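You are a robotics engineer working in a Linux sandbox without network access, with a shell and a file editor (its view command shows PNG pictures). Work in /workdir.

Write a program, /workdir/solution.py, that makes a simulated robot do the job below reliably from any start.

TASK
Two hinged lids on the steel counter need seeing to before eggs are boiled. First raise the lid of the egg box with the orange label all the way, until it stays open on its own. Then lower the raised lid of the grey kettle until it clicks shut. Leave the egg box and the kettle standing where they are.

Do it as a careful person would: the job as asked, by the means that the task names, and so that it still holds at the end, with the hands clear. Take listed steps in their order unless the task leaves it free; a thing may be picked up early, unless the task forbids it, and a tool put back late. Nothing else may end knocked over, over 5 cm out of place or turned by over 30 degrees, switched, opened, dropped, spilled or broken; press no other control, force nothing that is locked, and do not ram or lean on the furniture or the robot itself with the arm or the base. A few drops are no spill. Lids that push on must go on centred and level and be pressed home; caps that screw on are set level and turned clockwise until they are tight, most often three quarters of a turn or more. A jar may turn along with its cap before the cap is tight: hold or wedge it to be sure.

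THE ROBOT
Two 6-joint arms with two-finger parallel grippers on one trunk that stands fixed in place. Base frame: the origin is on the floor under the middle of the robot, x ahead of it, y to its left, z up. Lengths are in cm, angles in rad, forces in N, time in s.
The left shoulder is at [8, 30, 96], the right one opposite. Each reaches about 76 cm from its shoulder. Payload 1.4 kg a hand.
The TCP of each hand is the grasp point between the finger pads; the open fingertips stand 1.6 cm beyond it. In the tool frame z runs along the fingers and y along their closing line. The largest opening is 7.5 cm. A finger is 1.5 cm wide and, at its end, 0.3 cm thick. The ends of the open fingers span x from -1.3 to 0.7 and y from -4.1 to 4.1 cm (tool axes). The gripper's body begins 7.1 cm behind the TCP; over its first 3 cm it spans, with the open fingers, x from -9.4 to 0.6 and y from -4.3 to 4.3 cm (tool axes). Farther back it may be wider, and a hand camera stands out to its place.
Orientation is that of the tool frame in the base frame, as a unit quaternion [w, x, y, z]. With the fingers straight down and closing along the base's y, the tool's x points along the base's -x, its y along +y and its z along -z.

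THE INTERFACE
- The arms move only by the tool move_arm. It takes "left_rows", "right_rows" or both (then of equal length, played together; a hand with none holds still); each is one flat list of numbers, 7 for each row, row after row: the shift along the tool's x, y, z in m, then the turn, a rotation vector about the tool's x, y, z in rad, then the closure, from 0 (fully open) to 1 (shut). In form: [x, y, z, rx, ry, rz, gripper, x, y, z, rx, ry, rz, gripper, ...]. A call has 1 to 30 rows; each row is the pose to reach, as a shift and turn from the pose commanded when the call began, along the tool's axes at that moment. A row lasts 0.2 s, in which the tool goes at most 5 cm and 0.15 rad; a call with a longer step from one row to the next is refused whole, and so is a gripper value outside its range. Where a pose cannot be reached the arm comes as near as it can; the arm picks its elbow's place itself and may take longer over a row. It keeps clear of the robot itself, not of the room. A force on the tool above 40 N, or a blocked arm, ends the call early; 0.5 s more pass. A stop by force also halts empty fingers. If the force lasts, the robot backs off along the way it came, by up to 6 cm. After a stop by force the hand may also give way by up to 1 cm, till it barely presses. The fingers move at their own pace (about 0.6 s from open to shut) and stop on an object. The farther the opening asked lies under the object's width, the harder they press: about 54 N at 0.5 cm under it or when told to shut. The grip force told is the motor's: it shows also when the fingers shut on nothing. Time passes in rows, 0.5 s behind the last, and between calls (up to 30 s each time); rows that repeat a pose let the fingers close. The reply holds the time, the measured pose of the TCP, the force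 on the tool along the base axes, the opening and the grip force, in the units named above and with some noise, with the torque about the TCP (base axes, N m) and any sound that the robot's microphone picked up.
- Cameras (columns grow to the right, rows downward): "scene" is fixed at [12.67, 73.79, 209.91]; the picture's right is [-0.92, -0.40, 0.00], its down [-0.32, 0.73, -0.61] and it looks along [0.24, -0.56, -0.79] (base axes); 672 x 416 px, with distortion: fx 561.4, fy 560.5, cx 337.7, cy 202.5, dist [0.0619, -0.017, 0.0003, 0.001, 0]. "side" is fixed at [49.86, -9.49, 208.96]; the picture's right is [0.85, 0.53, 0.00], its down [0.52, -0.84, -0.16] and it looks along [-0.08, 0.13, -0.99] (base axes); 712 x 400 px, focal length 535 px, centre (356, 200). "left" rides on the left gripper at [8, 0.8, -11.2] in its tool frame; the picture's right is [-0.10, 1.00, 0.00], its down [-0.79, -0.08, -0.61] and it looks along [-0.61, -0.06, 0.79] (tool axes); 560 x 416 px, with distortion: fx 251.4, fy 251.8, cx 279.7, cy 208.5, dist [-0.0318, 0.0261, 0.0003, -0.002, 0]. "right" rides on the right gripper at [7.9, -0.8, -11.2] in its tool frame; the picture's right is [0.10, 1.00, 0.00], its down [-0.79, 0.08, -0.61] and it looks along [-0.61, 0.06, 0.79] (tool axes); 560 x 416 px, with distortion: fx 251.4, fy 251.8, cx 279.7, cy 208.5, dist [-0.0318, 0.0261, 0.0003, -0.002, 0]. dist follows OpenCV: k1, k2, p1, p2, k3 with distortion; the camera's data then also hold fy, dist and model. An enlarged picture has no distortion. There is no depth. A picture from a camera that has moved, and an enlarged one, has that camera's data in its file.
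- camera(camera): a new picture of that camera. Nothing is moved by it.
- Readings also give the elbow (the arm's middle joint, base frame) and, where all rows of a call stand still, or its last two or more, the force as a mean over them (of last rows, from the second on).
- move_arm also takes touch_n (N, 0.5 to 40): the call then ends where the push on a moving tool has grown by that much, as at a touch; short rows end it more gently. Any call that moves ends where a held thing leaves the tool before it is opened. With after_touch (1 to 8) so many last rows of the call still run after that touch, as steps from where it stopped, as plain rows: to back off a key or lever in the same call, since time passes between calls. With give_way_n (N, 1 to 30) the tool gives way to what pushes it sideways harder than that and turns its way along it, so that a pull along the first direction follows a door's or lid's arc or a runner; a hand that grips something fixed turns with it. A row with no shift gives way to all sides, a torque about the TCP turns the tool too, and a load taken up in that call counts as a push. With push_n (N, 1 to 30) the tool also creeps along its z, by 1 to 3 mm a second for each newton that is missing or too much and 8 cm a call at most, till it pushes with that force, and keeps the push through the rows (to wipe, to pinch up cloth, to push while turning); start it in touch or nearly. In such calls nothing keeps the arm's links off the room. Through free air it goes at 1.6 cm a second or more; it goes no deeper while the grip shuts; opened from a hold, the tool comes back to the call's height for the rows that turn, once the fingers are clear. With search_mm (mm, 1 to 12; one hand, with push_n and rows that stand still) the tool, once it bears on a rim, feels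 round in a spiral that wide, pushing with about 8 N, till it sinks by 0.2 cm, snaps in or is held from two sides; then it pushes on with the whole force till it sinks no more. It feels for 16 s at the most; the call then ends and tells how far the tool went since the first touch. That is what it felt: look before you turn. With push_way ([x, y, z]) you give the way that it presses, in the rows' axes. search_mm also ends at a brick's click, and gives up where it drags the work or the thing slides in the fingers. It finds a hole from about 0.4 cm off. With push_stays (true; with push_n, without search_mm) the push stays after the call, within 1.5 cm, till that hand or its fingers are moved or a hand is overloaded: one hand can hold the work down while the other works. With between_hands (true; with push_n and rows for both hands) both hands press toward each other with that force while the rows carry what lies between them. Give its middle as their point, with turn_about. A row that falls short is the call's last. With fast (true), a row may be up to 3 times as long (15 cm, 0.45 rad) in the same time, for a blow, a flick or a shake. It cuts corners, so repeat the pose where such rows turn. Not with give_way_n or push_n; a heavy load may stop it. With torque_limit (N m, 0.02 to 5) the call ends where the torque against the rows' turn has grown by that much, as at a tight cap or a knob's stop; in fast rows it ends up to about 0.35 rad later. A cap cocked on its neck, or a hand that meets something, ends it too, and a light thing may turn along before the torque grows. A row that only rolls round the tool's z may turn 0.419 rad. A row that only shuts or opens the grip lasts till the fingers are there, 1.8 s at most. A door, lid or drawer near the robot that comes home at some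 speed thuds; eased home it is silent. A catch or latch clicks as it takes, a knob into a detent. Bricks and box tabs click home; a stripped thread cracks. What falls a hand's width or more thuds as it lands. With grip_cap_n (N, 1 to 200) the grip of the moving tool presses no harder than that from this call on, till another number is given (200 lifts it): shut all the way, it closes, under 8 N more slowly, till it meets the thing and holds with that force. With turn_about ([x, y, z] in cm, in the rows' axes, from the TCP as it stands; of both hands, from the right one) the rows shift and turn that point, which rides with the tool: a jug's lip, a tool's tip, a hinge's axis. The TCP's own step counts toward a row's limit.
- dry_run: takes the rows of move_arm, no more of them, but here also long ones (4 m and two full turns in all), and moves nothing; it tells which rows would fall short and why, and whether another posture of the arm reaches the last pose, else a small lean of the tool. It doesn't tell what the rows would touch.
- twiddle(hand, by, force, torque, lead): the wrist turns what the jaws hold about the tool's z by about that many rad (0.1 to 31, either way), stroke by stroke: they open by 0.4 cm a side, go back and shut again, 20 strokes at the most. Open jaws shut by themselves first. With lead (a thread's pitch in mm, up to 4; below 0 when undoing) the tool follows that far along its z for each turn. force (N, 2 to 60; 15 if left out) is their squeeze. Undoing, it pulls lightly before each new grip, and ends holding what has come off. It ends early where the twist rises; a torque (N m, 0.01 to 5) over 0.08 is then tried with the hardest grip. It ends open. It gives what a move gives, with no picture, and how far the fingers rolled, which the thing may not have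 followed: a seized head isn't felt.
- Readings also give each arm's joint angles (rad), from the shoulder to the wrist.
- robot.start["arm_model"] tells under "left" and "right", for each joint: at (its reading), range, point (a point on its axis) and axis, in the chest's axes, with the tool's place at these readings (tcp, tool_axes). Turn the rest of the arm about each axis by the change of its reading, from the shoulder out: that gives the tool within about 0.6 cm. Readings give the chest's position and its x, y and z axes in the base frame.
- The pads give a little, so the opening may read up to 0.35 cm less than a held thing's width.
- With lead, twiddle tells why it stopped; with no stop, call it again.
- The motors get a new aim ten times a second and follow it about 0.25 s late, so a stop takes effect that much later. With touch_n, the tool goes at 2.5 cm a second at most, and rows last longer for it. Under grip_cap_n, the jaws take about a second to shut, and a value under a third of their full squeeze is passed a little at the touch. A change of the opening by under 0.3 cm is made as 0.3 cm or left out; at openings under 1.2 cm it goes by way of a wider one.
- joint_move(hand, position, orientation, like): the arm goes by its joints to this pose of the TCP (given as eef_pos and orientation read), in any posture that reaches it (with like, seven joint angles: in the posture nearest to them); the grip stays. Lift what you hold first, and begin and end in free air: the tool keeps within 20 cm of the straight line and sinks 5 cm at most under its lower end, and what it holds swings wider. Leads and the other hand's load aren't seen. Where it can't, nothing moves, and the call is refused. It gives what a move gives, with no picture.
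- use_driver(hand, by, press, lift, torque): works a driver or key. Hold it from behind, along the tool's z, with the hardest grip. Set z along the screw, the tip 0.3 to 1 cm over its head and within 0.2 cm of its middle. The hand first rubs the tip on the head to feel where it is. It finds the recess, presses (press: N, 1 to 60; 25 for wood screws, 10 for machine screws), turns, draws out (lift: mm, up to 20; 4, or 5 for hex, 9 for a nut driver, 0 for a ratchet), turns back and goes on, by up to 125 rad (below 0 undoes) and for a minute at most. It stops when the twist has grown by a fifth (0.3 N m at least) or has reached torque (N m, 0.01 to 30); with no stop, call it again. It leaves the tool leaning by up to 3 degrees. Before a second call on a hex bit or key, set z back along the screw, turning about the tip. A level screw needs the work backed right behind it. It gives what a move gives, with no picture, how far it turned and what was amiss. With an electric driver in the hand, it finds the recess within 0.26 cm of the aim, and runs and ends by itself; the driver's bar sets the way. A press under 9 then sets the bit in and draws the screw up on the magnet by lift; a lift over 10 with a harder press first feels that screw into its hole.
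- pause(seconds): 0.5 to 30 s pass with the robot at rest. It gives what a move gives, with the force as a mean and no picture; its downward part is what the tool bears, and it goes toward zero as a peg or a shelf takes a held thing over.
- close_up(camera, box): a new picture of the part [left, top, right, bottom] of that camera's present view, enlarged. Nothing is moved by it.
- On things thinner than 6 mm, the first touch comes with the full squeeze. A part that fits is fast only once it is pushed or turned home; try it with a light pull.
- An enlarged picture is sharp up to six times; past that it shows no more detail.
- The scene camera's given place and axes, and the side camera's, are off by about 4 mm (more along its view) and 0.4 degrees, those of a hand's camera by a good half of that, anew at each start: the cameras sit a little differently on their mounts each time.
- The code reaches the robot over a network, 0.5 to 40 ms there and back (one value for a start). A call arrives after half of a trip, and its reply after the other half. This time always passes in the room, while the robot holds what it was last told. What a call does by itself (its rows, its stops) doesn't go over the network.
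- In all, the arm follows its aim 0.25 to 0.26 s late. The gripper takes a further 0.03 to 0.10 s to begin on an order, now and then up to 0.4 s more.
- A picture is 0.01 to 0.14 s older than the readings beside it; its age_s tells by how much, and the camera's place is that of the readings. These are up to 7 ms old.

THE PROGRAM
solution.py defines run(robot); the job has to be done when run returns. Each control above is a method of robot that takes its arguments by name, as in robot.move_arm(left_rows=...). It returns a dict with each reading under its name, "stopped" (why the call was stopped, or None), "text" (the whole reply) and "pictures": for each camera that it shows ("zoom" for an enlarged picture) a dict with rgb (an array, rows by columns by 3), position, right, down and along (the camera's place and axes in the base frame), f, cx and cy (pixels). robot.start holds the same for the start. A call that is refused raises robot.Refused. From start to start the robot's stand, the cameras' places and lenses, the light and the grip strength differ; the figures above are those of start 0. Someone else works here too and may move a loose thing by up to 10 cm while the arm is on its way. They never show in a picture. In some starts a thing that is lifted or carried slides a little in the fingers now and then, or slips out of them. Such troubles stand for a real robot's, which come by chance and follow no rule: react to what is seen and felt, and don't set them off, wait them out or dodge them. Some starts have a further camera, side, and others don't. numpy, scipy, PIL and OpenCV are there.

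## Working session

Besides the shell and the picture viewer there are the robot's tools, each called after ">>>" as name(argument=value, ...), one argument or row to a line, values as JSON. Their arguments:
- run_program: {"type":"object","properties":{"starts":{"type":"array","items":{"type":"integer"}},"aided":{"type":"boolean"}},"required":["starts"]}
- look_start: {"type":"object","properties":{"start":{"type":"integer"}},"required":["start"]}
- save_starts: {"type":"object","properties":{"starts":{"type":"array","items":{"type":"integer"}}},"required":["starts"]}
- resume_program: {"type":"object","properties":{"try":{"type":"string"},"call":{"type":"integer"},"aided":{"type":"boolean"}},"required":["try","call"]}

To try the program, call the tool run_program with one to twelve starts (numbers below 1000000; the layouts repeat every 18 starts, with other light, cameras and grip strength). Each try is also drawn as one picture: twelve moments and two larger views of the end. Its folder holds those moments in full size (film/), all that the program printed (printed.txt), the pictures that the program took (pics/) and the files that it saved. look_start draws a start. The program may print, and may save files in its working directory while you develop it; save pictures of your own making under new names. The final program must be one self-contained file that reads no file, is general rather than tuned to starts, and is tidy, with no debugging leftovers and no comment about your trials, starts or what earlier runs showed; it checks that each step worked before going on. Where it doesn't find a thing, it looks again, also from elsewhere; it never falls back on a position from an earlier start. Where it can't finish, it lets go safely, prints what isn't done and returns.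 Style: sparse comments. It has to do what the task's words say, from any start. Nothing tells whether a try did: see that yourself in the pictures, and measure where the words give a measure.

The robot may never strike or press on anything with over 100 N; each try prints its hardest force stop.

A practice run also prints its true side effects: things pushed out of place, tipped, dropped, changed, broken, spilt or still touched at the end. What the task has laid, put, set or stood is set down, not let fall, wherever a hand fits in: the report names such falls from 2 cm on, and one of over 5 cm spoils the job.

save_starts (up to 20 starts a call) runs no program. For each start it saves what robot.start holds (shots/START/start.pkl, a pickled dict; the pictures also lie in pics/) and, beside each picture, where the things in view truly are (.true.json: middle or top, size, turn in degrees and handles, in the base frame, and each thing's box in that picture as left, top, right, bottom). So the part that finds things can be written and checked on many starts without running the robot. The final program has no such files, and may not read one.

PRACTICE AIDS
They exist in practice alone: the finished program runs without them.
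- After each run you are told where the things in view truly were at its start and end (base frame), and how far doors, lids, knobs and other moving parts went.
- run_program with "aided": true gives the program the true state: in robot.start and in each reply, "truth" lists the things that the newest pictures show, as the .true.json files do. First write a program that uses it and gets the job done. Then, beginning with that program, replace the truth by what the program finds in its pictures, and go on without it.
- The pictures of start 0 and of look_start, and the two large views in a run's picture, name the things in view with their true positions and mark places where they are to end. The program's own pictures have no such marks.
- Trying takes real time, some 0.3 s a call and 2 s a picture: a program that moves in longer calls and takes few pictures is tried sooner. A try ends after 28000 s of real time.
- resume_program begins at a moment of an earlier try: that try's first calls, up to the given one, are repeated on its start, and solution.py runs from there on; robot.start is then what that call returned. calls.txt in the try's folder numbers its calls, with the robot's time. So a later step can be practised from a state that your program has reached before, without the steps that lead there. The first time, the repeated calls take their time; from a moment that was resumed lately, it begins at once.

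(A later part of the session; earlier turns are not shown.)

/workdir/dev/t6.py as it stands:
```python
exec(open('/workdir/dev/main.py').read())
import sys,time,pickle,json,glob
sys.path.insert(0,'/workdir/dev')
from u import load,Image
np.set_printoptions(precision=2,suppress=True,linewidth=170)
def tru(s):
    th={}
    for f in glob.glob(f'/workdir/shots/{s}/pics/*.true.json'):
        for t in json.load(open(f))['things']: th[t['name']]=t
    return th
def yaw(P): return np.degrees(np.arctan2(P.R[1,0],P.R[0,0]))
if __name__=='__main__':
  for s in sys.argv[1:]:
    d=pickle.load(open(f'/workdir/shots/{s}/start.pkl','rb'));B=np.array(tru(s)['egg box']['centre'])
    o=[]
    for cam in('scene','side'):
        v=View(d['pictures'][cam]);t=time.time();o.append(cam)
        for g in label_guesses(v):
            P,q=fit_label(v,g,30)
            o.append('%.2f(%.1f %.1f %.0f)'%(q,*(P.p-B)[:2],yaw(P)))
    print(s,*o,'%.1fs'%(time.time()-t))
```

```bash
cd /workdir && cat dev/hook.py dev/build.sh && cat runs/016_start1/log.txt | cut -c1-220 | tail -80
```

```text
# ---- dev hook
import pickle, time
from PIL import Image
np.set_printoptions(precision=2,suppress=True,linewidth=190)
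LOG=open('log.txt','w',buffering=1)
def log(*a): print(*a,file=LOG)
def yaw_of(P): return np.degrees(np.arctan2(P.R[1,0],P.R[0,0]))
TR={}
def note(reply):
    for t in reply.get('truth') or []: TR[t['name']]=t
def tr():
    o=''
    for n,l in(('egg box','egg box lid'),('kettle','kettle lid')):
        if n in TR and l in TR: o+=' | %s %s y%s t%s lid %s'%(n,TR[n]['centre'],TR[n]['yaw'],TR[n]['tilt'],TR[l]['now'])
    return o
def wrap(cls,name,after):
    f=getattr(cls,name) if cls else globals()[name]
    def g(*a,**k):
        r=f(*a,**k);after(r,*a,**k);return r
    if cls: setattr(cls,name,g)
    else: globals()[name]=g
N=[0]
def overlay(view,layers,pose,tag):
    im=cv2.resize(view.rgb,None,fx=2,fy=2,interpolation=cv2.INTER_CUBIC).clip(0,255)
    m=view.paint(layers,pose,2,0,view.size*2);e=np.hypot(*np.gradient(m))>0.1;im[e]=(255,0,0)
    c=cv2.resize(view.clear,None,fx=2,fy=2);im[np.hypot(*np.gradient(c))>0.2]=(0,160,255)
    N[0]+=1;Image.fromarray(im.astype(np.uint8)).save('ov%02d_%s.jpg'%(N[0],tag))
def after_fit(r,view,shape,kettle,slack):
    log('    fit_kettle %.2f'%r[1],r[0].p,np.degrees(rotvec(r[0].R)))
    if OVERLAY: overlay(view,shape.layers(r[0].inverse()(view.pose.p)),r[0],'k')
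    if DUMP: pickle.dump((view.__dict__|{'rgb':view.rgb.astype(np.uint8),'clear':view.clear.astype(np.uint8),'pose':(view.pose.p,view.pose.R)},(kettle.p,kettle.R),(r[0].p,r[0].R),shape.lid[2].mean(0)),open('fit%02d.pkl'%N[0],'wb'))
wrap(None,'fit_kettle',after_fit)
LAST=[0]
def after_label(r,*a): LAST[0]=max(LAST[0],r[1])
wrap(None,'fit_label',after_label)
def after_reg(r,arm,seen,known,*a):
    log('  reg',r,'ncc %.2f'%LAST[0],'lid %.1f'%JOB[0].box_lid,'d',arm.shift,'E',np.degrees(rotvec(arm.turn)),'tip',known.inverse()(arm.pose()(FINGER_TIP if known is JOB[0].places['egg box'] else [0,0,0])),tr());LAST[0]=0
wrap(Arm,'register',after_reg)
def after_play(r,arm,path,*a,**k):
    note(arm.reply)
    if VERBOSE or arm.closure or arm.reply.get('heard'):
        log('      play t%.1f'%arm.reply['time_s'],'err',arm.pose().p-path[-1].p,np.degrees(rotvec(arm.pose().R@path[-1].R.T)),'w',arm.opening(),'F',arm.reply[arm.side+'_contact_force'],arm.reply.get('heard'),[k for k in arm.reply if 'reach' in k],tr())
wrap(Arm,'play',after_play)
wrap(None,'box_lid_angle',lambda r,view,box:(log('  box_lid_angle',r,tr()),OVERLAY and overlay(view,[(BOX_LID,1)],box@hinged(BOX_HINGE,r[0]),'b')))
wrap(Job,'track_kettle',lambda r,job,*a:log('  kettle_lid',job.kettle_lid))
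wrap(Job,'take_in',lambda r,job,*a,**k:log('take_in',a[0],k,'missing',r,{n:p and np.round([*p.p[:2],yaw_of(p)],1).tolist() for n,p in job.places.items()},tr()))
_best=Way.best.__func__
def best(cls,arms,thing,obs):
    w=_best(cls,arms,thing,obs);log('way',cls.__name__,w.arm.side,w.end,w.yaw,w.dip,'cost %.1f'%w.cost([ConvexHull(p).equations for p in obs]));return w
Way.best=classmethod(best)
JOB=[None]
def after_init(r,job,robot):
    JOB[0]=job;note(robot.start);log('mount',[a.mount for a in job.arms],job.cameras)
    if NOSIDE: job.cameras=['scene']
wrap(Job,'__init__',after_init)
_hi=Hitch.__init__
def hi(self,*a): _hi(self,*a);log('HITCH',*a,tr())
Hitch.__init__=hi
#!/bin/bash
# build.sh [FLAG=1 ...]  |  build.sh final
cd /workdir
if [ "$1" = final ]; then cp dev/main.py solution.py; exit; fi
{ cat dev/main.py; echo; echo "OVERLAY=DUMP=VERBOSE=NOSIDE=0"; for f in "$@"; do case $f in *.py) ;; *) echo "$f";; esac; done; cat dev/hook.py; for f in "$@"; do case $f in *.py) cat $f;; esac; done; } > solution.py
way BoxWay right 1 -3 25 cost 0.4
      play t10.0 err [-0.34 -0.07 -0.04] [-0.04  0.08  0.05] w 7.49 F [-4.4, -3.7, -4.0] None []  | egg box [58.0, -17.0, 92.7] y-180.0 t0 lid -0.0 | kettle [60.0, 8.9, 100.8] y-90.0 t0 lid 81.8
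take_in ['kettle'] {} missing [] {'egg box': [58.5, -17.1, 0.1], 'kettle': [59.9, 12.3, 0.5]}  | egg box [58.0, -17.0, 92.7] y-180.0 t0 lid -0.0 | kettle [60.0, 8.9, 100.8] y-90.0 t0 lid 81.8
  reg True ncc 0.98 lid 0.0 d [-0.   -0.23  0.07] E [ 0.74 -0.21 -0.51] tip [-10.34   2.75  15.01]  | egg box [58.0, -17.0, 92.7] y-180.0 t0 lid -0.0 | kettle [60.0, 8.9, 100.8] y-90.0 t0 lid 81.8
      play t13.4 err [-0.08 -0.01  0.04] [ 0.01 -0.01 -0.42] w 7.49 F [-4.9, -2.6, 0.0] None []  | egg box [58.0, -17.0, 92.7] y-180.0 t0 lid -0.0 | kettle [60.0, 8.9, 100.8] y-90.0 t0 lid 81.8
  reg True ncc 0.98 lid 0.0 d [ 0.01 -0.04 -0.13] E [ 0.4  -0.13 -0.49] tip [-0.57  7.36  6.85]  | egg box [58.0, -17.0, 92.7] y-180.0 t0 lid -0.0 | kettle [60.0, 8.9, 100.8] y-90.0 t0 lid 81.8
      play t15.3 err [0.48 0.25 0.81] [ 0.53 -0.83  0.17] w 7.49 F [1.1, 1.4, 2.5] None []  | egg box [58.0, -17.0, 92.7] y-180.0 t0 lid -0.0 | kettle [60.0, 8.9, 100.8] y-90.0 t0 lid 81.8
      play t16.0 err [ 0.   -0.01 -0.2 ] [-0.02  0.18  0.12] w 7.49 F [0.9, 1.3, 1.0] None []  | egg box [58.0, -17.0, 92.7] y-180.0 t0 lid -0.0 | kettle [60.0, 8.9, 100.8] y-90.0 t0 lid 81.8
  reg True ncc 0.97 lid 0.0 d [ 0.05 -0.14 -0.13] E [ 0.46 -0.11 -0.53] tip [-0.36  6.75  2.17]  | egg box [58.0, -17.0, 92.7] y-180.0 t0 lid -0.0 | kettle [60.0, 8.9, 100.8] y-90.0 t0 lid 81.8
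      play t17.4 err [-0.09 -0.02 -1.15] [-0.74  1.16 -0.09] w 7.49 F [6.2, 4.7, -0.8] None []  | egg box [58.0, -17.0, 92.7] y-180.0 t0 lid -0.0 | kettle [60.0, 8.9, 100.8] y-90.0 t0 lid 81.8
      play t18.8 err [ 0.02 -0.11 -0.38] [-0.32  0.4  -0.08] w 7.49 F [1.0, 1.1, -2.1] None []  | egg box [58.0, -17.0, 92.7] y-180.0 t0 lid -0.0 | kettle [60.0, 8.9, 100.8] y-90.0 t0 lid 81.8
      play t19.7 err [0.05 0.03 0.21] [ 0.21 -0.34  0.02] w 7.49 F [5.2, 3.6, -2.4] None []  | egg box [58.0, -17.0, 92.7] y-180.0 t0 lid -0.0 | kettle [60.0, 8.9, 100.8] y-90.0 t0 lid 81.8
  reg True ncc 0.97 lid 0.0 d [ 0.03 -0.14 -0.35] E [ 0.29  0.1  -0.49] tip [-0.48  5.8   2.06]  | egg box [58.0, -17.0, 92.7] y-180.0 t0 lid -0.0 | kettle [60.0, 8.9, 100.8] y-90.0 t0 lid 81.8
      play t20.9 err [0.03 0.07 0.11] [ 0.12 -0.19  0.06] w 7.49 F [-1.3, 0.9, -0.1] None []  | egg box [58.0, -17.0, 92.7] y-180.0 t0 lid -0.0 | kettle [60.0, 8.9, 100.8] y-90.0 t0 lid 81.8
      play t21.9 err [-0.07  0.03  0.01] [-0.01 -0.05 -0.02] w 7.49 F [1.5, 2.3, -1.9] None []  | egg box [58.0, -17.0, 92.7] y-180.0 t0 lid -0.0 | kettle [60.0, 8.9, 100.8] y-90.0 t0 lid 81.8
      play t23.0 err [-0.07  0.04 -0.29] [-0.01 -0.05 -0.02] w 7.49 F [0.6, 1.2, -2.3] None []  | egg box [58.0, -17.0, 92.7] y-180.0 t0 lid -0.0 | kettle [60.0, 8.9, 100.8] y-90.0 t0 lid 81.8
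      play t24.5 err [ 0.01 -0.06 -0.23] [-0.    0.18 -0.02] w 7.49 F [-0.1, 0.5, -2.7] None []  | egg box [58.0, -17.0, 92.7] y-180.0 t0 lid 0.0 | kettle [60.0, 8.9, 100.8] y-90.0 t0 lid 81.8
      play t25.6 err [-0.08 -0.03 -0.35] [-0.16  0.77  0.25] w 7.49 F [0.2, 0.2, -3.4] None []  | egg box [58.0, -17.0, 92.7] y-180.0 t0 lid 1.1 | kettle [60.0, 8.9, 100.8] y-90.0 t0 lid 81.8
      play t27.0 err [-0.12 -0.04  0.04] [-0.13  0.36  0.18] w 7.49 F [-2.7, -1.3, -2.4] None []  | egg box [58.0, -17.0, 92.7] y-180.0 t0 lid 5.2 | kettle [60.0, 8.9, 100.8] y-90.0 t0 lid 81.8
      play t27.9 err [ 0.07 -0.02  0.1 ] [-0.17 -0.11  0.07] w 7.49 F [0.0, 0.9, -1.4] None []  | egg box [58.0, -17.0, 92.7] y-180.0 t0 lid 7.8 | kettle [60.0, 8.9, 100.8] y-90.0 t0 lid 81.8
      play t28.8 err [0.11 0.07 0.1 ] [ 0.1  -0.16 -0.05] w 7.49 F [-1.4, 0.0, -2.6] None []  | egg box [58.0, -17.0, 92.7] y-180.0 t0 lid 9.6 | kettle [60.0, 8.9, 100.8] y-90.0 t0 lid 81.8
  reg True ncc 0.98 lid 9.5 d [ 0.04 -0.06 -0.23] E [ 0.29 -0.03 -0.47] tip [-0.35  5.27  4.69]  | egg box [58.0, -17.0, 92.7] y-180.0 t0 lid 9.6 | kettle [60.0, 8.9, 100.8] y-90.0 t0 lid 81.8
      play t30.2 err [0.07 0.11 0.26] [ 0.24 -0.72 -0.13] w 7.49 F [1.7, 1.0, -2.4] None []  | egg box [58.0, -17.0, 92.7] y-180.0 t0 lid 12.6 | kettle [60.0, 8.9, 100.8] y-90.0 t0 lid 81.8
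      play t31.1 err [-0.15 -0.01 -0.09] [-0.18  0.24 -0.02] w 7.49 F [-0.7, 1.4, -3.2] None []  | egg box [58.0, -17.0, 92.7] y-180.0 t0 lid 13.7 | kettle [60.0, 8.9, 100.8] y-90.0 t0 lid 81.8
      play t32.5 err [-0.01 -0.15 -0.12] [-0.14  0.05 -0.09] w 7.49 F [-2.5, -1.0, -3.3] None []  | egg box [58.0, -17.0, 92.7] y-180.0 t0 lid 16.9 | kettle [60.0, 8.9, 100.8] y-90.0 t0 lid 81.8
      play t33.8 err [ 0.14  0.04 -0.01] [-0.05  0.05 -0.23] w 7.49 F [0.6, -0.1, -3.3] None []  | egg box [58.0, -17.0, 92.7] y180.0 t0 lid 20.3 | kettle [60.0, 8.9, 100.8] y-90.0 t0 lid 81.8
  reg True ncc 0.98 lid 20.2 d [ 0.04 -0.05 -0.22] E [ 0.29 -0.07 -0.5 ] tip [-0.38  4.59  6.6 ]  | egg box [58.0, -17.0, 92.7] y180.0 t0 lid 20.3 | kettle [60.0, 8.9, 100.8] y-90.0 t0 lid 81.8
      play t35.4 err [0.03 0.04 0.43] [ 0.48 -0.37  0.09] w 7.49 F [1.9, 1.1, -0.8] None []  | egg box [58.0, -17.0, 92.7] y180.0 t0 lid 26.1 | kettle [60.0, 8.9, 100.8] y-90.0 t0 lid 81.8
      play t36.5 err [0.07 0.18 0.22] [ 0.5  -0.71  0.2 ] w 7.49 F [3.3, 2.4, -0.7] None []  | egg box [58.0, -17.0, 92.7] y180.0 t0 lid 28.4 | kettle [60.0, 8.9, 100.8] y-90.0 t0 lid 81.8
      play t37.8 err [-0.13  0.03 -0.34] [-0.19  0.48  0.13] w 7.49 F [-0.1, 0.5, -2.5] None []  | egg box [58.0, -17.0, 92.7] y-180.0 t0 lid 30.4 | kettle [60.0, 8.9, 100.8] y-90.0 t0 lid 81.8
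      play t39.6 err [-0.03 -0.07 -0.06] [-0.22  0.24  0.02] w 7.49 F [1.7, 1.8, -1.3] None []  | egg box [58.0, -17.0, 92.7] y-180.0 t0 lid 35.8 | kettle [60.0, 8.9, 100.8] y-90.0 t0 lid 81.8
  reg True ncc 0.98 lid 35.4 d [ 0.05 -0.03 -0.26] E [ 0.29 -0.05 -0.59] tip [-0.53  3.06  9.07]  | egg box [58.0, -17.0, 92.7] y-180.0 t0 lid 35.8 | kettle [60.0, 8.9, 100.8] y-90.0 t0 lid 81.8
      play t41.2 err [ 0.02 -0.07 -0.11] [-0.21  0.1  -0.26] w 7.49 F [0.5, 1.1, -1.7] None []  | egg box [58.0, -17.0, 92.7] y-180.0 t0 lid 40.0 | kettle [60.0, 8.9, 100.8] y-90.0 t0 lid 81.8
      play t42.5 err [-0.04 -0.03 -0.04] [-0.03  0.14 -0.24] w 7.49 F [-1.8, -0.1, -3.9] None []  | egg box [58.0, -17.0, 92.7] y-180.0 t0 lid 43.8 | kettle [60.0, 8.9, 100.8] y-90.0 t0 lid 81.8
      play t43.8 err [0.13 0.02 0.26] [ 0.26 -0.34  0.05] w 7.49 F [0.6, 1.1, -1.6] None []  | egg box [58.0, -17.0, 92.7] y-180.0 t0 lid 48.6 | kettle [60.0, 8.9, 100.8] y-90.0 t0 lid 81.8
      play t45.1 err [ 0.07 -0.07 -0.01] [-0.    0.16 -0.13] w 7.49 F [2.0, 2.3, -1.2] None []  | egg box [58.0, -17.0, 92.7] y-180.0 t0 lid 52.3 | kettle [60.0, 8.9, 100.8] y-90.0 t0 lid 81.8
  reg True ncc 0.99 lid 52.0 d [ 0.07 -0.03 -0.25] E [ 0.29 -0.06 -0.6 ] tip [-0.43  0.96 11.23]  | egg box [58.0, -17.0, 92.7] y-180.0 t0 lid 52.3 | kettle [60.0, 8.9, 100.8] y-90.0 t0 lid 81.8
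      play t46.8 err [0.08 0.02 0.36] [ 0.08 -0.35  0.31] w 7.49 F [5.3, 3.3, -1.1] None []  | egg box [58.0, -17.0, 92.7] y-180.0 t0 lid 56.5 | kettle [60.0, 8.9, 100.8] y-90.0 t0 lid 81.8
      play t48.1 err [-0.06 -0.01  0.13] [ 0.1  -0.28  0.13] w 7.49 F [3.9, 3.0, 0.5] None []  | egg box [58.0, -17.0, 92.7] y-180.0 t0 lid 60.1 | kettle [60.0, 8.9, 100.8] y-90.0 t0 lid 81.8
      play t49.4 err [ 0.04 -0.01 -0.1 ] [ 0.17 -0.17 -0.12] w 7.49 F [3.8, 2.8, 0.5] None []  | egg box [58.0, -17.0, 92.7] y-180.0 t0 lid 63.9 | kettle [60.0, 8.9, 100.8] y-90.0 t0 lid 81.8
      play t50.7 err [-0.08  0.01 -0.35] [-0.3   0.57 -0.24] w 7.49 F [4.6, 3.3, -0.2] None []  | egg box [58.0, -17.0, 92.7] y-180.0 t0 lid 67.8 | kettle [60.0, 8.9, 100.8] y-90.0 t0 lid 81.8
  reg True ncc 0.98 lid 67.3 d [ 0.07 -0.01 -0.28] E [ 0.29  0.08 -0.61] tip [-0.63 -1.53 12.28]  | egg box [58.0, -17.0, 92.7] y-180.0 t0 lid 67.8 | kettle [60.0, 8.9, 100.8] y-90.0 t0 lid 81.8
      play t52.5 err [-0.08 -0.41  0.6 ] [-0.1  -0.38  0.28] w 7.49 F [-2.0, -1.4, -1.6] None []  | egg box [58.0, -17.0, 92.7] y-180.0 t0 lid 68.2 | kettle [60.0, 8.9, 100.8] y-90.0 t0 lid 81.8
      play t53.9 err [ 0.18  0.24 -0.21] [-0.5   0.64  0.2 ] w 7.49 F [2.1, 1.0, 1.5] None []  | egg box [58.0, -17.0, 92.7] y-180.0 t0 lid 68.2 | kettle [60.0, 8.9, 100.8] y-90.0 t0 lid 81.8
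      play t56.0 err [-0.02  0.15  0.17] [ 0.72 -0.81 -0.43] w 7.49 F [3.5, 2.0, 0.4] None []  | egg box [58.0, -17.0, 92.7] y-180.0 t0 lid 80.3 | kettle [60.0, 8.9, 100.8] y-90.0 t0 lid 81.8
      play t58.1 err [-0.2  -0.01 -0.14] [ 0.15  0.74 -0.06] w 7.49 F [3.4, 3.3, 1.8] None []  | egg box [58.0, -17.0, 92.7] y-180.0 t0 lid 150.0 | kettle [60.0, 8.9, 100.8] y-90.0 t0 lid 81.8
      play t60.2 err [ 0.1  -0.09  0.08] [ 0.03 -0.43  0.08] w 7.49 F [2.7, 0.3, 1.8] None []  | egg box [58.0, -17.0, 92.7] y-180.0 t0 lid 150.0 | kettle [60.0, 8.9, 100.8] y-90.0 t0 lid 81.8
      play t61.4 err [ 0.02  0.01 -0.59] [-0.17  0.41 -0.02] w 7.49 F [-1.5, 0.7, -3.4] None []  | egg box [58.0, -17.0, 92.7] y-180.0 t0 lid 150.0 | kettle [60.0, 8.9, 100.8] y-90.0 t0 lid 81.8
      play t62.7 err [ 0.11 -0.11  0.87] [-0.21 -0.96  0.42] w 7.49 F [3.4, 0.8, 1.6] None []  | egg box [58.0, -17.0, 92.7] y-180.0 t0 lid 150.0 | kettle [60.0, 8.9, 100.8] y-90.0 t0 lid 81.8
      play t63.4 err [-0.11 -0.02  0.06] [-0.08  0.06  0.09] w 7.49 F [0.2, 0.0, 1.1] None []  | egg box [58.0, -17.0, 92.7] y-180.0 t0 lid 150.0 | kettle [60.0, 8.9, 100.8] y-90.0 t0 lid 81.8
  box_lid_angle (np.int64(145), np.float32(0.7718735))  | egg box [58.0, -17.0, 92.7] y-180.0 t0 lid 150.0 | kettle [60.0, 8.9, 100.8] y-90.0 t0 lid 81.8
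      play t68.8 err [-0.17  0.35 -0.19] [-0.15  0.3  -0.03] w 7.49 F [-0.9, 0.8, -1.0] None []  | egg box [58.0, -17.0, 92.7] y-180.0 t0 lid 150.0 | kettle [60.0, 8.9, 100.8] y-90.0 t0 lid 81.8
take_in ('kettle',) {} missing [] {'egg box': [58.5, -17.1, 0.1], 'kettle': [59.9, 12.3, 0.4]}  | egg box [58.0, -17.0, 92.7] y-180.0 t0 lid 150.0 | kettle [60.0, 8.9, 100.8] y-90.0 t0 lid 81.8
way KettleWay left 1 -10 5 cost 0.7
      play t79.9 err [-0.22  0.05  0.18] [-0.25  0.01 -0.19] w 7.49 F [-3.8, 7.7, -5.9] None []  | egg box [58.0, -17.0, 92.7] y-180.0 t0 lid 150.0 | kettle [60.0, 8.9, 100.8] y-90.0 t0 lid 81.8
    fit_kettle 0.63 [60.22 10.31 90.38] [-1.08  3.46  1.28]
    fit_kettle 0.67 [61.64 10.08 90.57] [-1.57  0.14 -5.89]
  reg True ncc 0.00 lid 145.0 d [-0.97 -0.26  0.19] E [ 1.57 -0.13  6.29] tip [-14.54  -8.43  30.51]  | egg box [58.0, -17.0, 92.7] y-180.0 t0 lid 150.0 | kettle [60.0, 8.9, 100.8] y-90.0 t0 lid 81.8
  kettle_lid 82
      play t83.7 err [-0.07  0.06 -0.19] [0.44 0.08 0.41] w 7.49 F [-5.6, 5.7, -4.7] None []  | egg box [58.0, -17.0, 92.7] y-180.0 t0 lid 150.0 | kettle [60.0, 8.9, 100.8] y-90.0 t0 lid 81.8
    fit_kettle 0.68 [61.22 12.03 89.59] [ 1.4   0.67 -0.54]
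    fit_kettle 0.68 [59.1  12.47 91.5 ] [ 0.36 -0.19  3.63]
  reg True ncc 0.00 lid 145.0 d [-2.5   0.6   1.67] E [ 0.14 -0.72  7.24] tip [-10.02  -6.99  30.5 ]  | egg box [58.0, -17.0, 92.7] y-180.0 t0 lid 150.0 | kettle [60.0, 8.9, 100.8] y-90.0 t0 lid 81.8
  kettle_lid 0
      play t88.2 err [ 0.39 -0.25  1.05] [-0.16 -1.35 -0.33] w 7.49 F [1.8, -1.4, 3.4] click []  | egg box [58.0, -17.0, 92.7] y-180.0 t0 lid 150.0 | kettle [60.1, 8.9, 100.8] y-90.0 t0 lid -0.0
      play t88.9 err [ 0.19 -0.17  0.75] [-0.8  -2.12 -0.24] w 7.49 F [4.2, -1.2, 2.6] None []  | egg box [58.0, -17.0, 92.7] y-180.0 t0 lid 150.0 | kettle [60.1, 8.9, 100.8] y-90.0 t0 lid -0.0
      play t89.7 err [ 0.15 -0.07  0.73] [-0.65 -1.35 -0.09] w 7.49 F [1.3, -0.8, -0.3] None []  | egg box [58.0, -17.0, 92.7] y-180.0 t0 lid 150.0 | kettle [60.1, 8.9, 100.8] y-90.0 t0 lid -0.0
    fit_kettle 0.44 [60.85 10.5  94.21] [ 0.94 -0.37  1.72]
    fit_kettle 0.42 [59.3  12.17 93.62] [ 0.29 -0.84  2.05]
HITCH the kettle is not where it was  | egg box [58.0, -17.0, 92.7] y-180.0 t0 lid 150.0 | kettle [60.1, 8.9, 100.8] y-90.0 t0 lid -0.0
      play t93.5 err [-0.14  0.27 -2.  ] [1.09 4.76 0.46] w 7.49 F [4.6, -0.3, 1.2] None []  | egg box [58.0, -17.0, 92.7] y-180.0 t0 lid 150.0 | kettle [60.1, 8.9, 100.8] y-90.0 t0 lid -0.0
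      play t99.9 err [-0.21  0.08  0.16] [ 0.55  0.13 -0.22] w 7.49 F [-0.2, -0.5, -0.5] None []  | egg box [58.0, -17.0, 92.7] y-180.0 t0 lid 150.0 | kettle [60.1, 8.9, 100.8] y-90.0 t0 lid -0.0
take_in ('kettle',) {} missing [] {'egg box': [58.5, -17.1, 0.1], 'kettle': [60.0, 12.1, 0.1]}  | egg box [58.0, -17.0, 92.7] y-180.0 t0 lid 150.0 | kettle [60.1, 8.9, 100.8] y-90.0 t0 lid -0.0
way KettleWay left 1 -10 5 cost 0.7
      play t107.1 err [-0.27  0.21  0.62] [-0.33 -0.65 -0.02] w 7.49 F [1.0, -1.0, 2.3] None []  | egg box [58.0, -17.0, 92.7] y-180.0 t0 lid 150.0 | kettle [60.1, 8.9, 100.8] y-90.0 t0 lid -0.0
    fit_kettle 0.68 [61.09 11.35 92.  ] [-0.42 -5.01 -2.47]
    fit_kettle 0.48 [59.18 11.88 92.07] [ 0.97  1.4  -2.  ]
  reg True ncc 0.00 lid 145.0 d [ 0.74 -0.01  0.24] E [0.42 5.01 2.58] tip [-12.87   3.85  24.19]  | egg box [58.0, -17.0, 92.7] y-180.0 t0 lid 150.0 | kettle [60.1, 8.9, 100.8] y-90.0 t0 lid -0.0
  kettle_lid 0
      play t113.6 err [ 0.08 -0.14 -0.37] [0.23 0.88 0.05] w 7.49 F [1.2, -1.6, 0.6] None []  | egg box [58.0, -17.0, 92.7] y-180.0 t0 lid 150.0 | kettle [60.1, 8.9, 100.8] y-90.0 t0 lid -0.0
```

```bash
cd /workdir && sed -n 360,545p dev/main.py
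```

```text
        return match / (length + 1e-3)

    def score(self, shape, pose):
        return float(self.scores(shape, pose)[0, 0])


def kettle_guesses(view, shape):
    """Where the kettle may stand, from a sweep over the counter in tiles."""
    edges = Edges(view, 2 / view.px_per_cm(np.array([55, 0, COUNTER + 14])), 1.2)
    x, y = np.meshgrid(np.arange(*SEARCH_X, 1.0), np.arange(*SEARCH_Y, 1.0), indexing="ij")
    tops = np.stack([x, y, np.full_like(x, COUNTER + 18)], -1)
    scores = np.zeros((18,) + x.shape)
    for i, j in itertools.product(range(0, x.shape[0], 10), range(0, x.shape[1], 10)):
        tile = tops[i:i + 10, j:j + 10]
        middle = tile.mean((0, 1))
        if view.inside(view.pixel(middle), -30):
            shifts = (view.pixel(tile) - view.pixel(middle)) * edges.scale
            reach = int(abs(shifts).max()) + 1
            for k in range(18):
                around = edges.scores(shape, standing(*middle[:2], 20 * k), reach)
                scores[k, i:i + 10, j:j + 10] = sample(around, shifts + reach)
    return [standing(x[i, j], y[i, j], 20 * k) for k, i, j in peaks(scores, 4, 3)]


def fit_standing_kettle(view, shape, kettle):
    edges = Edges(view, min(1.0, 5 / view.px_per_cm(kettle.p)))

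    def moved(v):
        return kettle @ Pose((v[0], v[1], 0), rot([0, 0, v[2] / 10]))

    best, score = climb(lambda v: edges.score(shape, moved(v)), (0.7, 0.7, 1.5), 80)
    return moved(best), score


def fit_kettle(view, shape, kettle, slack):
    """Refines the whole pose of the kettle in a hand's picture, some `slack` degrees off at most."""
    edges = Edges(view, 0.35, 1.2)
    reach = int(np.radians(slack) * view.f[0] * edges.scale)
    scores = edges.scores(shape, kettle, reach)
    down, right = (np.array(np.unravel_index(scores.argmax(), scores.shape)) - reach) / edges.scale
    middle = np.array([0, -6, 20])
    d = view.pose.inverse()(kettle(middle))
    kettle = first = kettle.shifted(view.pose.R @ (np.array([right, down, 0]) * d[2] / view.f[0]))
    ray = d / np.linalg.norm(d)
    across = np.cross(ray, (0, 1, 0))
    axes = view.pose.R @ np.column_stack([across, np.cross(ray, across), 3 * ray])

    def moved(v):
        return (kettle @ turned(v[3:] / 8, middle)).shifted(axes @ v[:3])

    def merit(v):
        pose = moved(v)
        return edges.score(shape, pose) - 0.03 * (first.gap(pose)[1] / slack) ** 2

    for scale, step in ((0.2, 0.6), (0.35, 0.4), (0.7, 0.2), (0.7, -0.2)):
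        edges = Edges(view, scale, 1.2)
        best, score = climb(merit, np.full(6, step), 250)
        kettle = moved(best)
    return kettle, score


def mount_error(view, tool):
    """How far the open fingertips show from where the camera's data put them, in tool axes."""
    error = np.zeros(3)
    for blur, step in ((2.5, 0.15), (1.0, 0.08)):
        edges = Edges(view, 1, blur)
        more, score = climb(lambda v: edges.score(Fingertips, tool @ Pose(error + v)), [step] * 3, 80)
        error += more
    return error if score > 0.5 and np.linalg.norm(error) < 1.2 else np.zeros(3)


def spot_box(view, by_hand):
    """Where the shut egg box stands, or None."""
    fits = [fit_label(view, guess, 1 if by_hand else 30) for guess in label_guesses(view)]
    box, fit = max(fits, key=lambda found: found[1], default=(None, 0))
    return grounded(box, view) if fit > 0.83 else None


def spot_kettle(view, by_hand, lid):
    """Where the kettle stands, or None unless one place clearly fits best."""
    shape = KettleShape(lid)
    fits = [fit_kettle(view, shape, guess, 10) if by_hand else fit_standing_kettle(view, shape, guess)
            for guess in kettle_guesses(view, shape)]
    kettle, fit = max(fits, key=lambda found: found[1])
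    rival = max([score for other, score in fits if not other.near(kettle, 5, 30)], default=0)
    return grounded(kettle, view) if fit > max(0.42, rival + 0.1) else None


def grounded(seen, view):
    """The place on the counter at the bearing and distance of a thing seen."""
    eye = view.pose.p
    ray = seen.p - eye
    out = np.sqrt(max(ray @ ray - (eye[2] - COUNTER) ** 2, 0))
    x, y = eye[:2] + ray[:2] * out / (np.linalg.norm(ray[:2]) + 1e-6)
    return standing(x, y, np.degrees(np.arctan2(seen.R[1, 0], seen.R[0, 0])))


# The arms

class Arm:
    FOLDED = np.array([-0.45, 2.0, 1.2, 1.57, 0.0])

    def __init__(self, robot, side):
        self.robot, self.side, self.reply = robot, side, robot.start
        model = robot.start["arm_model"][side]
        chest = Pose(robot.start["chest position"], squared_up(robot.start["chest axes"]))
        self.used = np.ptp(model["range"], axis=1) > 0
        self.zero, self.limits, points, axes = (np.array(model[key], float)[self.used]
                                                for key in ("at", "range", "point", "axis"))
        self.points = chest(points)
        self.axes = axes @ chest.R.T / np.linalg.norm(axes, axis=1, keepdims=True)
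        self.tool = chest @ Pose(model["tcp"], squared_up(model["tool_axes"]))
        self.mount = mount_error(View(robot.start["pictures"][side]), self.reading())
        self.closure, self.clicked, self.out = 0.0, False, False
        self.forget_error()

    def forward(self, joints):
        """The tool's pose at these joint angles, and its Jacobian."""
        link, points, axes = Pose(), [], []
        for point, axis, angle in zip(self.points, self.axes, joints - self.zero):
            points.append(link(point))
            axes.append(link.R @ axis)
            link = link @ turned(axis * angle, point)
        tool = link @ self.tool
        return tool, np.vstack([np.cross(axes, tool.p - points).T, 20 * np.transpose(axes)])

    def solve(self, goal, joints=None):
        """The joint angles that come nearest to the pose, and what they miss it by."""
        if joints is None:
            ahead = goal.p - self.points[0]
            joints = np.array([-np.arctan2(ahead[1], ahead[0]), 0.4, 1.8, 0, 1.57, 0])
        for _ in range(40):
            tool, jacobian = self.forward(joints)
            miss = np.r_[goal.p - tool.p, 20 * rotvec(goal.R @ tool.R.T)]
            if np.linalg.norm(miss) < 0.05:
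                break
            step = np.linalg.solve(jacobian.T @ jacobian + 2 * np.eye(6), jacobian.T @ miss)
            joints = np.clip(joints + step * min(1, 0.4 / abs(step).max()), *self.limits.T)
        return joints, np.linalg.norm(miss)

    def joints(self):
        return np.array(self.reply[self.side + "_joint angles"])[self.used]

    def opening(self):
        return self.reply[self.side + "_grip_width"]

    def reading(self):
        w, x, y, z = self.reply[self.side + "_orientation"]
        return Pose(self.reply[self.side + "_eef_pos"], Rotation.from_quat([x, y, z, w]).as_matrix())

    def forget_error(self):
        self.shift, self.turn = np.zeros(3), np.eye(3)

    def pose(self):
        """The reading, corrected by what the hand's camera has shown."""
        reading = self.reading()
        return Pose(reading.p + self.shift, self.turn @ reading.R)

    def register(self, seen, known, slack, turn_slack):
        """Corrects the hand's pose so that the thing seen lies where it is known to be."""
        pose, reading = known @ seen.inverse() @ self.pose(), self.reading()
        if not pose.near(self.pose(), slack, turn_slack):
            return False
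        self.shift, self.turn = pose.p - reading.p, pose.R @ reading.R.T
        return True

    def look(self):
        picture = self.robot.camera(camera=self.side)["pictures"][self.side]
        tool = self.reading() @ Pose(self.mount)
        view = View(picture, [tool(part) for part in GRIPPER])
        view.pose = self.pose() @ tool.inverse() @ view.pose
        return view

    def play(self, path, pace=3.0, **options):
        """Moves by the steps that lead from the present pose through those of the path."""
        rows = [self.pose()]
        for pose in path:
            start = rows[-1]
            distance, angle = start.gap(pose)
            count = int(max(distance / pace, angle / 7)) + 1
            rows += [start.toward(pose, (i + 1) / count) for i in range(count)]
        rows = [Pose(row.p, self.turn.T @ row.R) for row in rows]
        for first in range(0, len(rows) - 1, 24):
            steps = [rows[first].inverse() @ row for row in rows[first + 1:first + 25]]
            flat = [float(n) for step in steps for n in (*step.p / 100, *rotvec(step.R), self.closure)]
            self.reply = self.robot.move_arm(**{self.side + "_rows": flat}, **options)
```

```bash
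cd /workdir && ls runs/016_start1 runs/016_start1/pics; ls runs; ls dev; cat dev/tile.py; cat dev/t8.py
```

```text
runs/016_start1:
calls.txt
film
film.png
log.txt
pics
printed.txt
solution.py

runs/016_start1/pics:
000_left.json
000_left.png
000_right.json
000_right.png
000_scene.json
000_scene.png
000_side.json
000_side.png
001_side.json
001_side.png
005_side.json
005_side.png
006_right.json
006_right.png
009_right.json
009_right.png
012_right.json
012_right.png
017_right.json
017_right.png
027_right.json
027_right.png
033_right.json
033_right.png
039_right.json
039_right.png
045_right.json
045_right.png
051_right.json
051_right.png
063_right.json
063_right.png
066_side.json
066_side.png
070_left.json
070_left.png
073_left.json
073_left.png
078_left.json
078_left.png
083_side.json
083_side.png
086_left.json
086_left.png
003_start1
003_start16
003_start17
004_start1
005_start16
006_start16
007_start16
008_start1
009_start1
010_start1
011_start1
012_start1
013_start1
014_start1
015_start0
016_start1
016_start14
016_start9
P.pkl
build.sh
e1.py
e2.py
e3.py
e4.py
e5.py
e6.py
e7.py
fits.pkl
hook.py
ket.py
kin.py
lib.py
m0.png
m1.png
m2.png
main.py
mont.py
o1.txt
o2.txt
summ.py
t1.py
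t10.py
t11.py
t12.py
t13.py
t2.py
t3.py
t4.py
t5.py
t6.py
t7.py
t8.py
t9.py
tile.py
u.py
vis.py
x1.py
x2.py
import sys
from PIL import Image,ImageDraw
out=sys.argv[1];n=int(sys.argv[2]);sc=float(sys.argv[3])
ims=[]
for f in sys.argv[4:]:
    im=Image.open(f).convert('RGB');im=im.resize((int(im.width*sc),int(im.height*sc)),Image.LANCZOS);ImageDraw.Draw(im).text((3,3),f.replace('runs/','').replace('pics/',''),fill=(255,0,0));ims.append(im)
W=max(i.width for i in ims);H=max(i.height for i in ims)
M=Image.new('RGB',(W*n,H*((len(ims)+n-1)//n)))
for k,i in enumerate(ims):M.paste(i,((k%n)*W,(k//n)*H))
M.save(out)
exec(open('/workdir/dev/t6.py').read().split("if __name__")[0])
class R: pass
r=R();r.start=pickle.load(open('/workdir/shots/1/start.pkl','rb'))
arms=[Arm(r,s) for s in('left','right')]
def show(cls,T,obs):
    t=time.time();O=[ConvexHull(p).equations for p in obs]
    W=[cls(a,T,*c) for a in arms for c in itertools.product((1,-1),cls.YAWS,cls.DIPS)];C=[w.cost(O) for w in W];i=int(np.argmin(C));w=W[i]
    return w,C[i],time.time()-t
if __name__=='__main__':
  a=arms[0];print('folded',a.forward(np.r_[0,a.FOLDED])[0].p)
  for B,K in(((53,-7),(55,22)),((58,-17),(60,12)),((53,-17),(55,12))):
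    for cls,T,obs in((BoxWay,standing(*B,0),[standing(*K,0)(p) for p in KettleShape(82).parts()]),(KettleWay,standing(*K,0),[standing(*B,0)(BOX_BASE)])):
        w,c,t=show(cls,T,obs);print(cls.__name__,T.p,w.arm.side,w.end,w.yaw,w.dip,'%.2f %.1fs'%(c,t));q=None
        for P in w.key_poses():
            f=q is None;q,e=w.arm.solve(P,q);print('    ',P.p,q,'%.2f'%e)
            if f:
                v=w.arm.way_out(q);print('   path',*[np.round(p.p).astype(int) for p in w.arm.sweep(v[0],v[1:])[::3]])
```

```bash
cd /workdir && python3 dev/tile.py /tmp/a.png 2 1.3 runs/016_start1/pics/070_left.png runs/016_start1/pics/073_left.png runs/016_start1/pics/078_left.png runs/016_start1/pics/086_left.png; cat runs/016_start1/calls.txt | cut -c1-150 | tail -25
```

```text
46 56.0 s move_arm
47 58.1 s move_arm
48 60.2 s move_arm
49 61.4 s move_arm
50 62.7 s move_arm
51 63.4 s move_arm
52 63.4 s camera
53 68.8 s move_arm
54 68.8 s camera
55 76.1 s move_arm
56 79.9 s move_arm
57 79.9 s camera
58 83.7 s move_arm
59 83.7 s camera
60 88.2 s move_arm
61 88.9 s move_arm
62 89.7 s move_arm
63 89.7 s camera
64 93.5 s move_arm
65 98.8 s move_arm
66 99.9 s move_arm
67 99.9 s camera
68 107.1 s move_arm
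69 107.1 s camera
70 113.6 s move_arm
```

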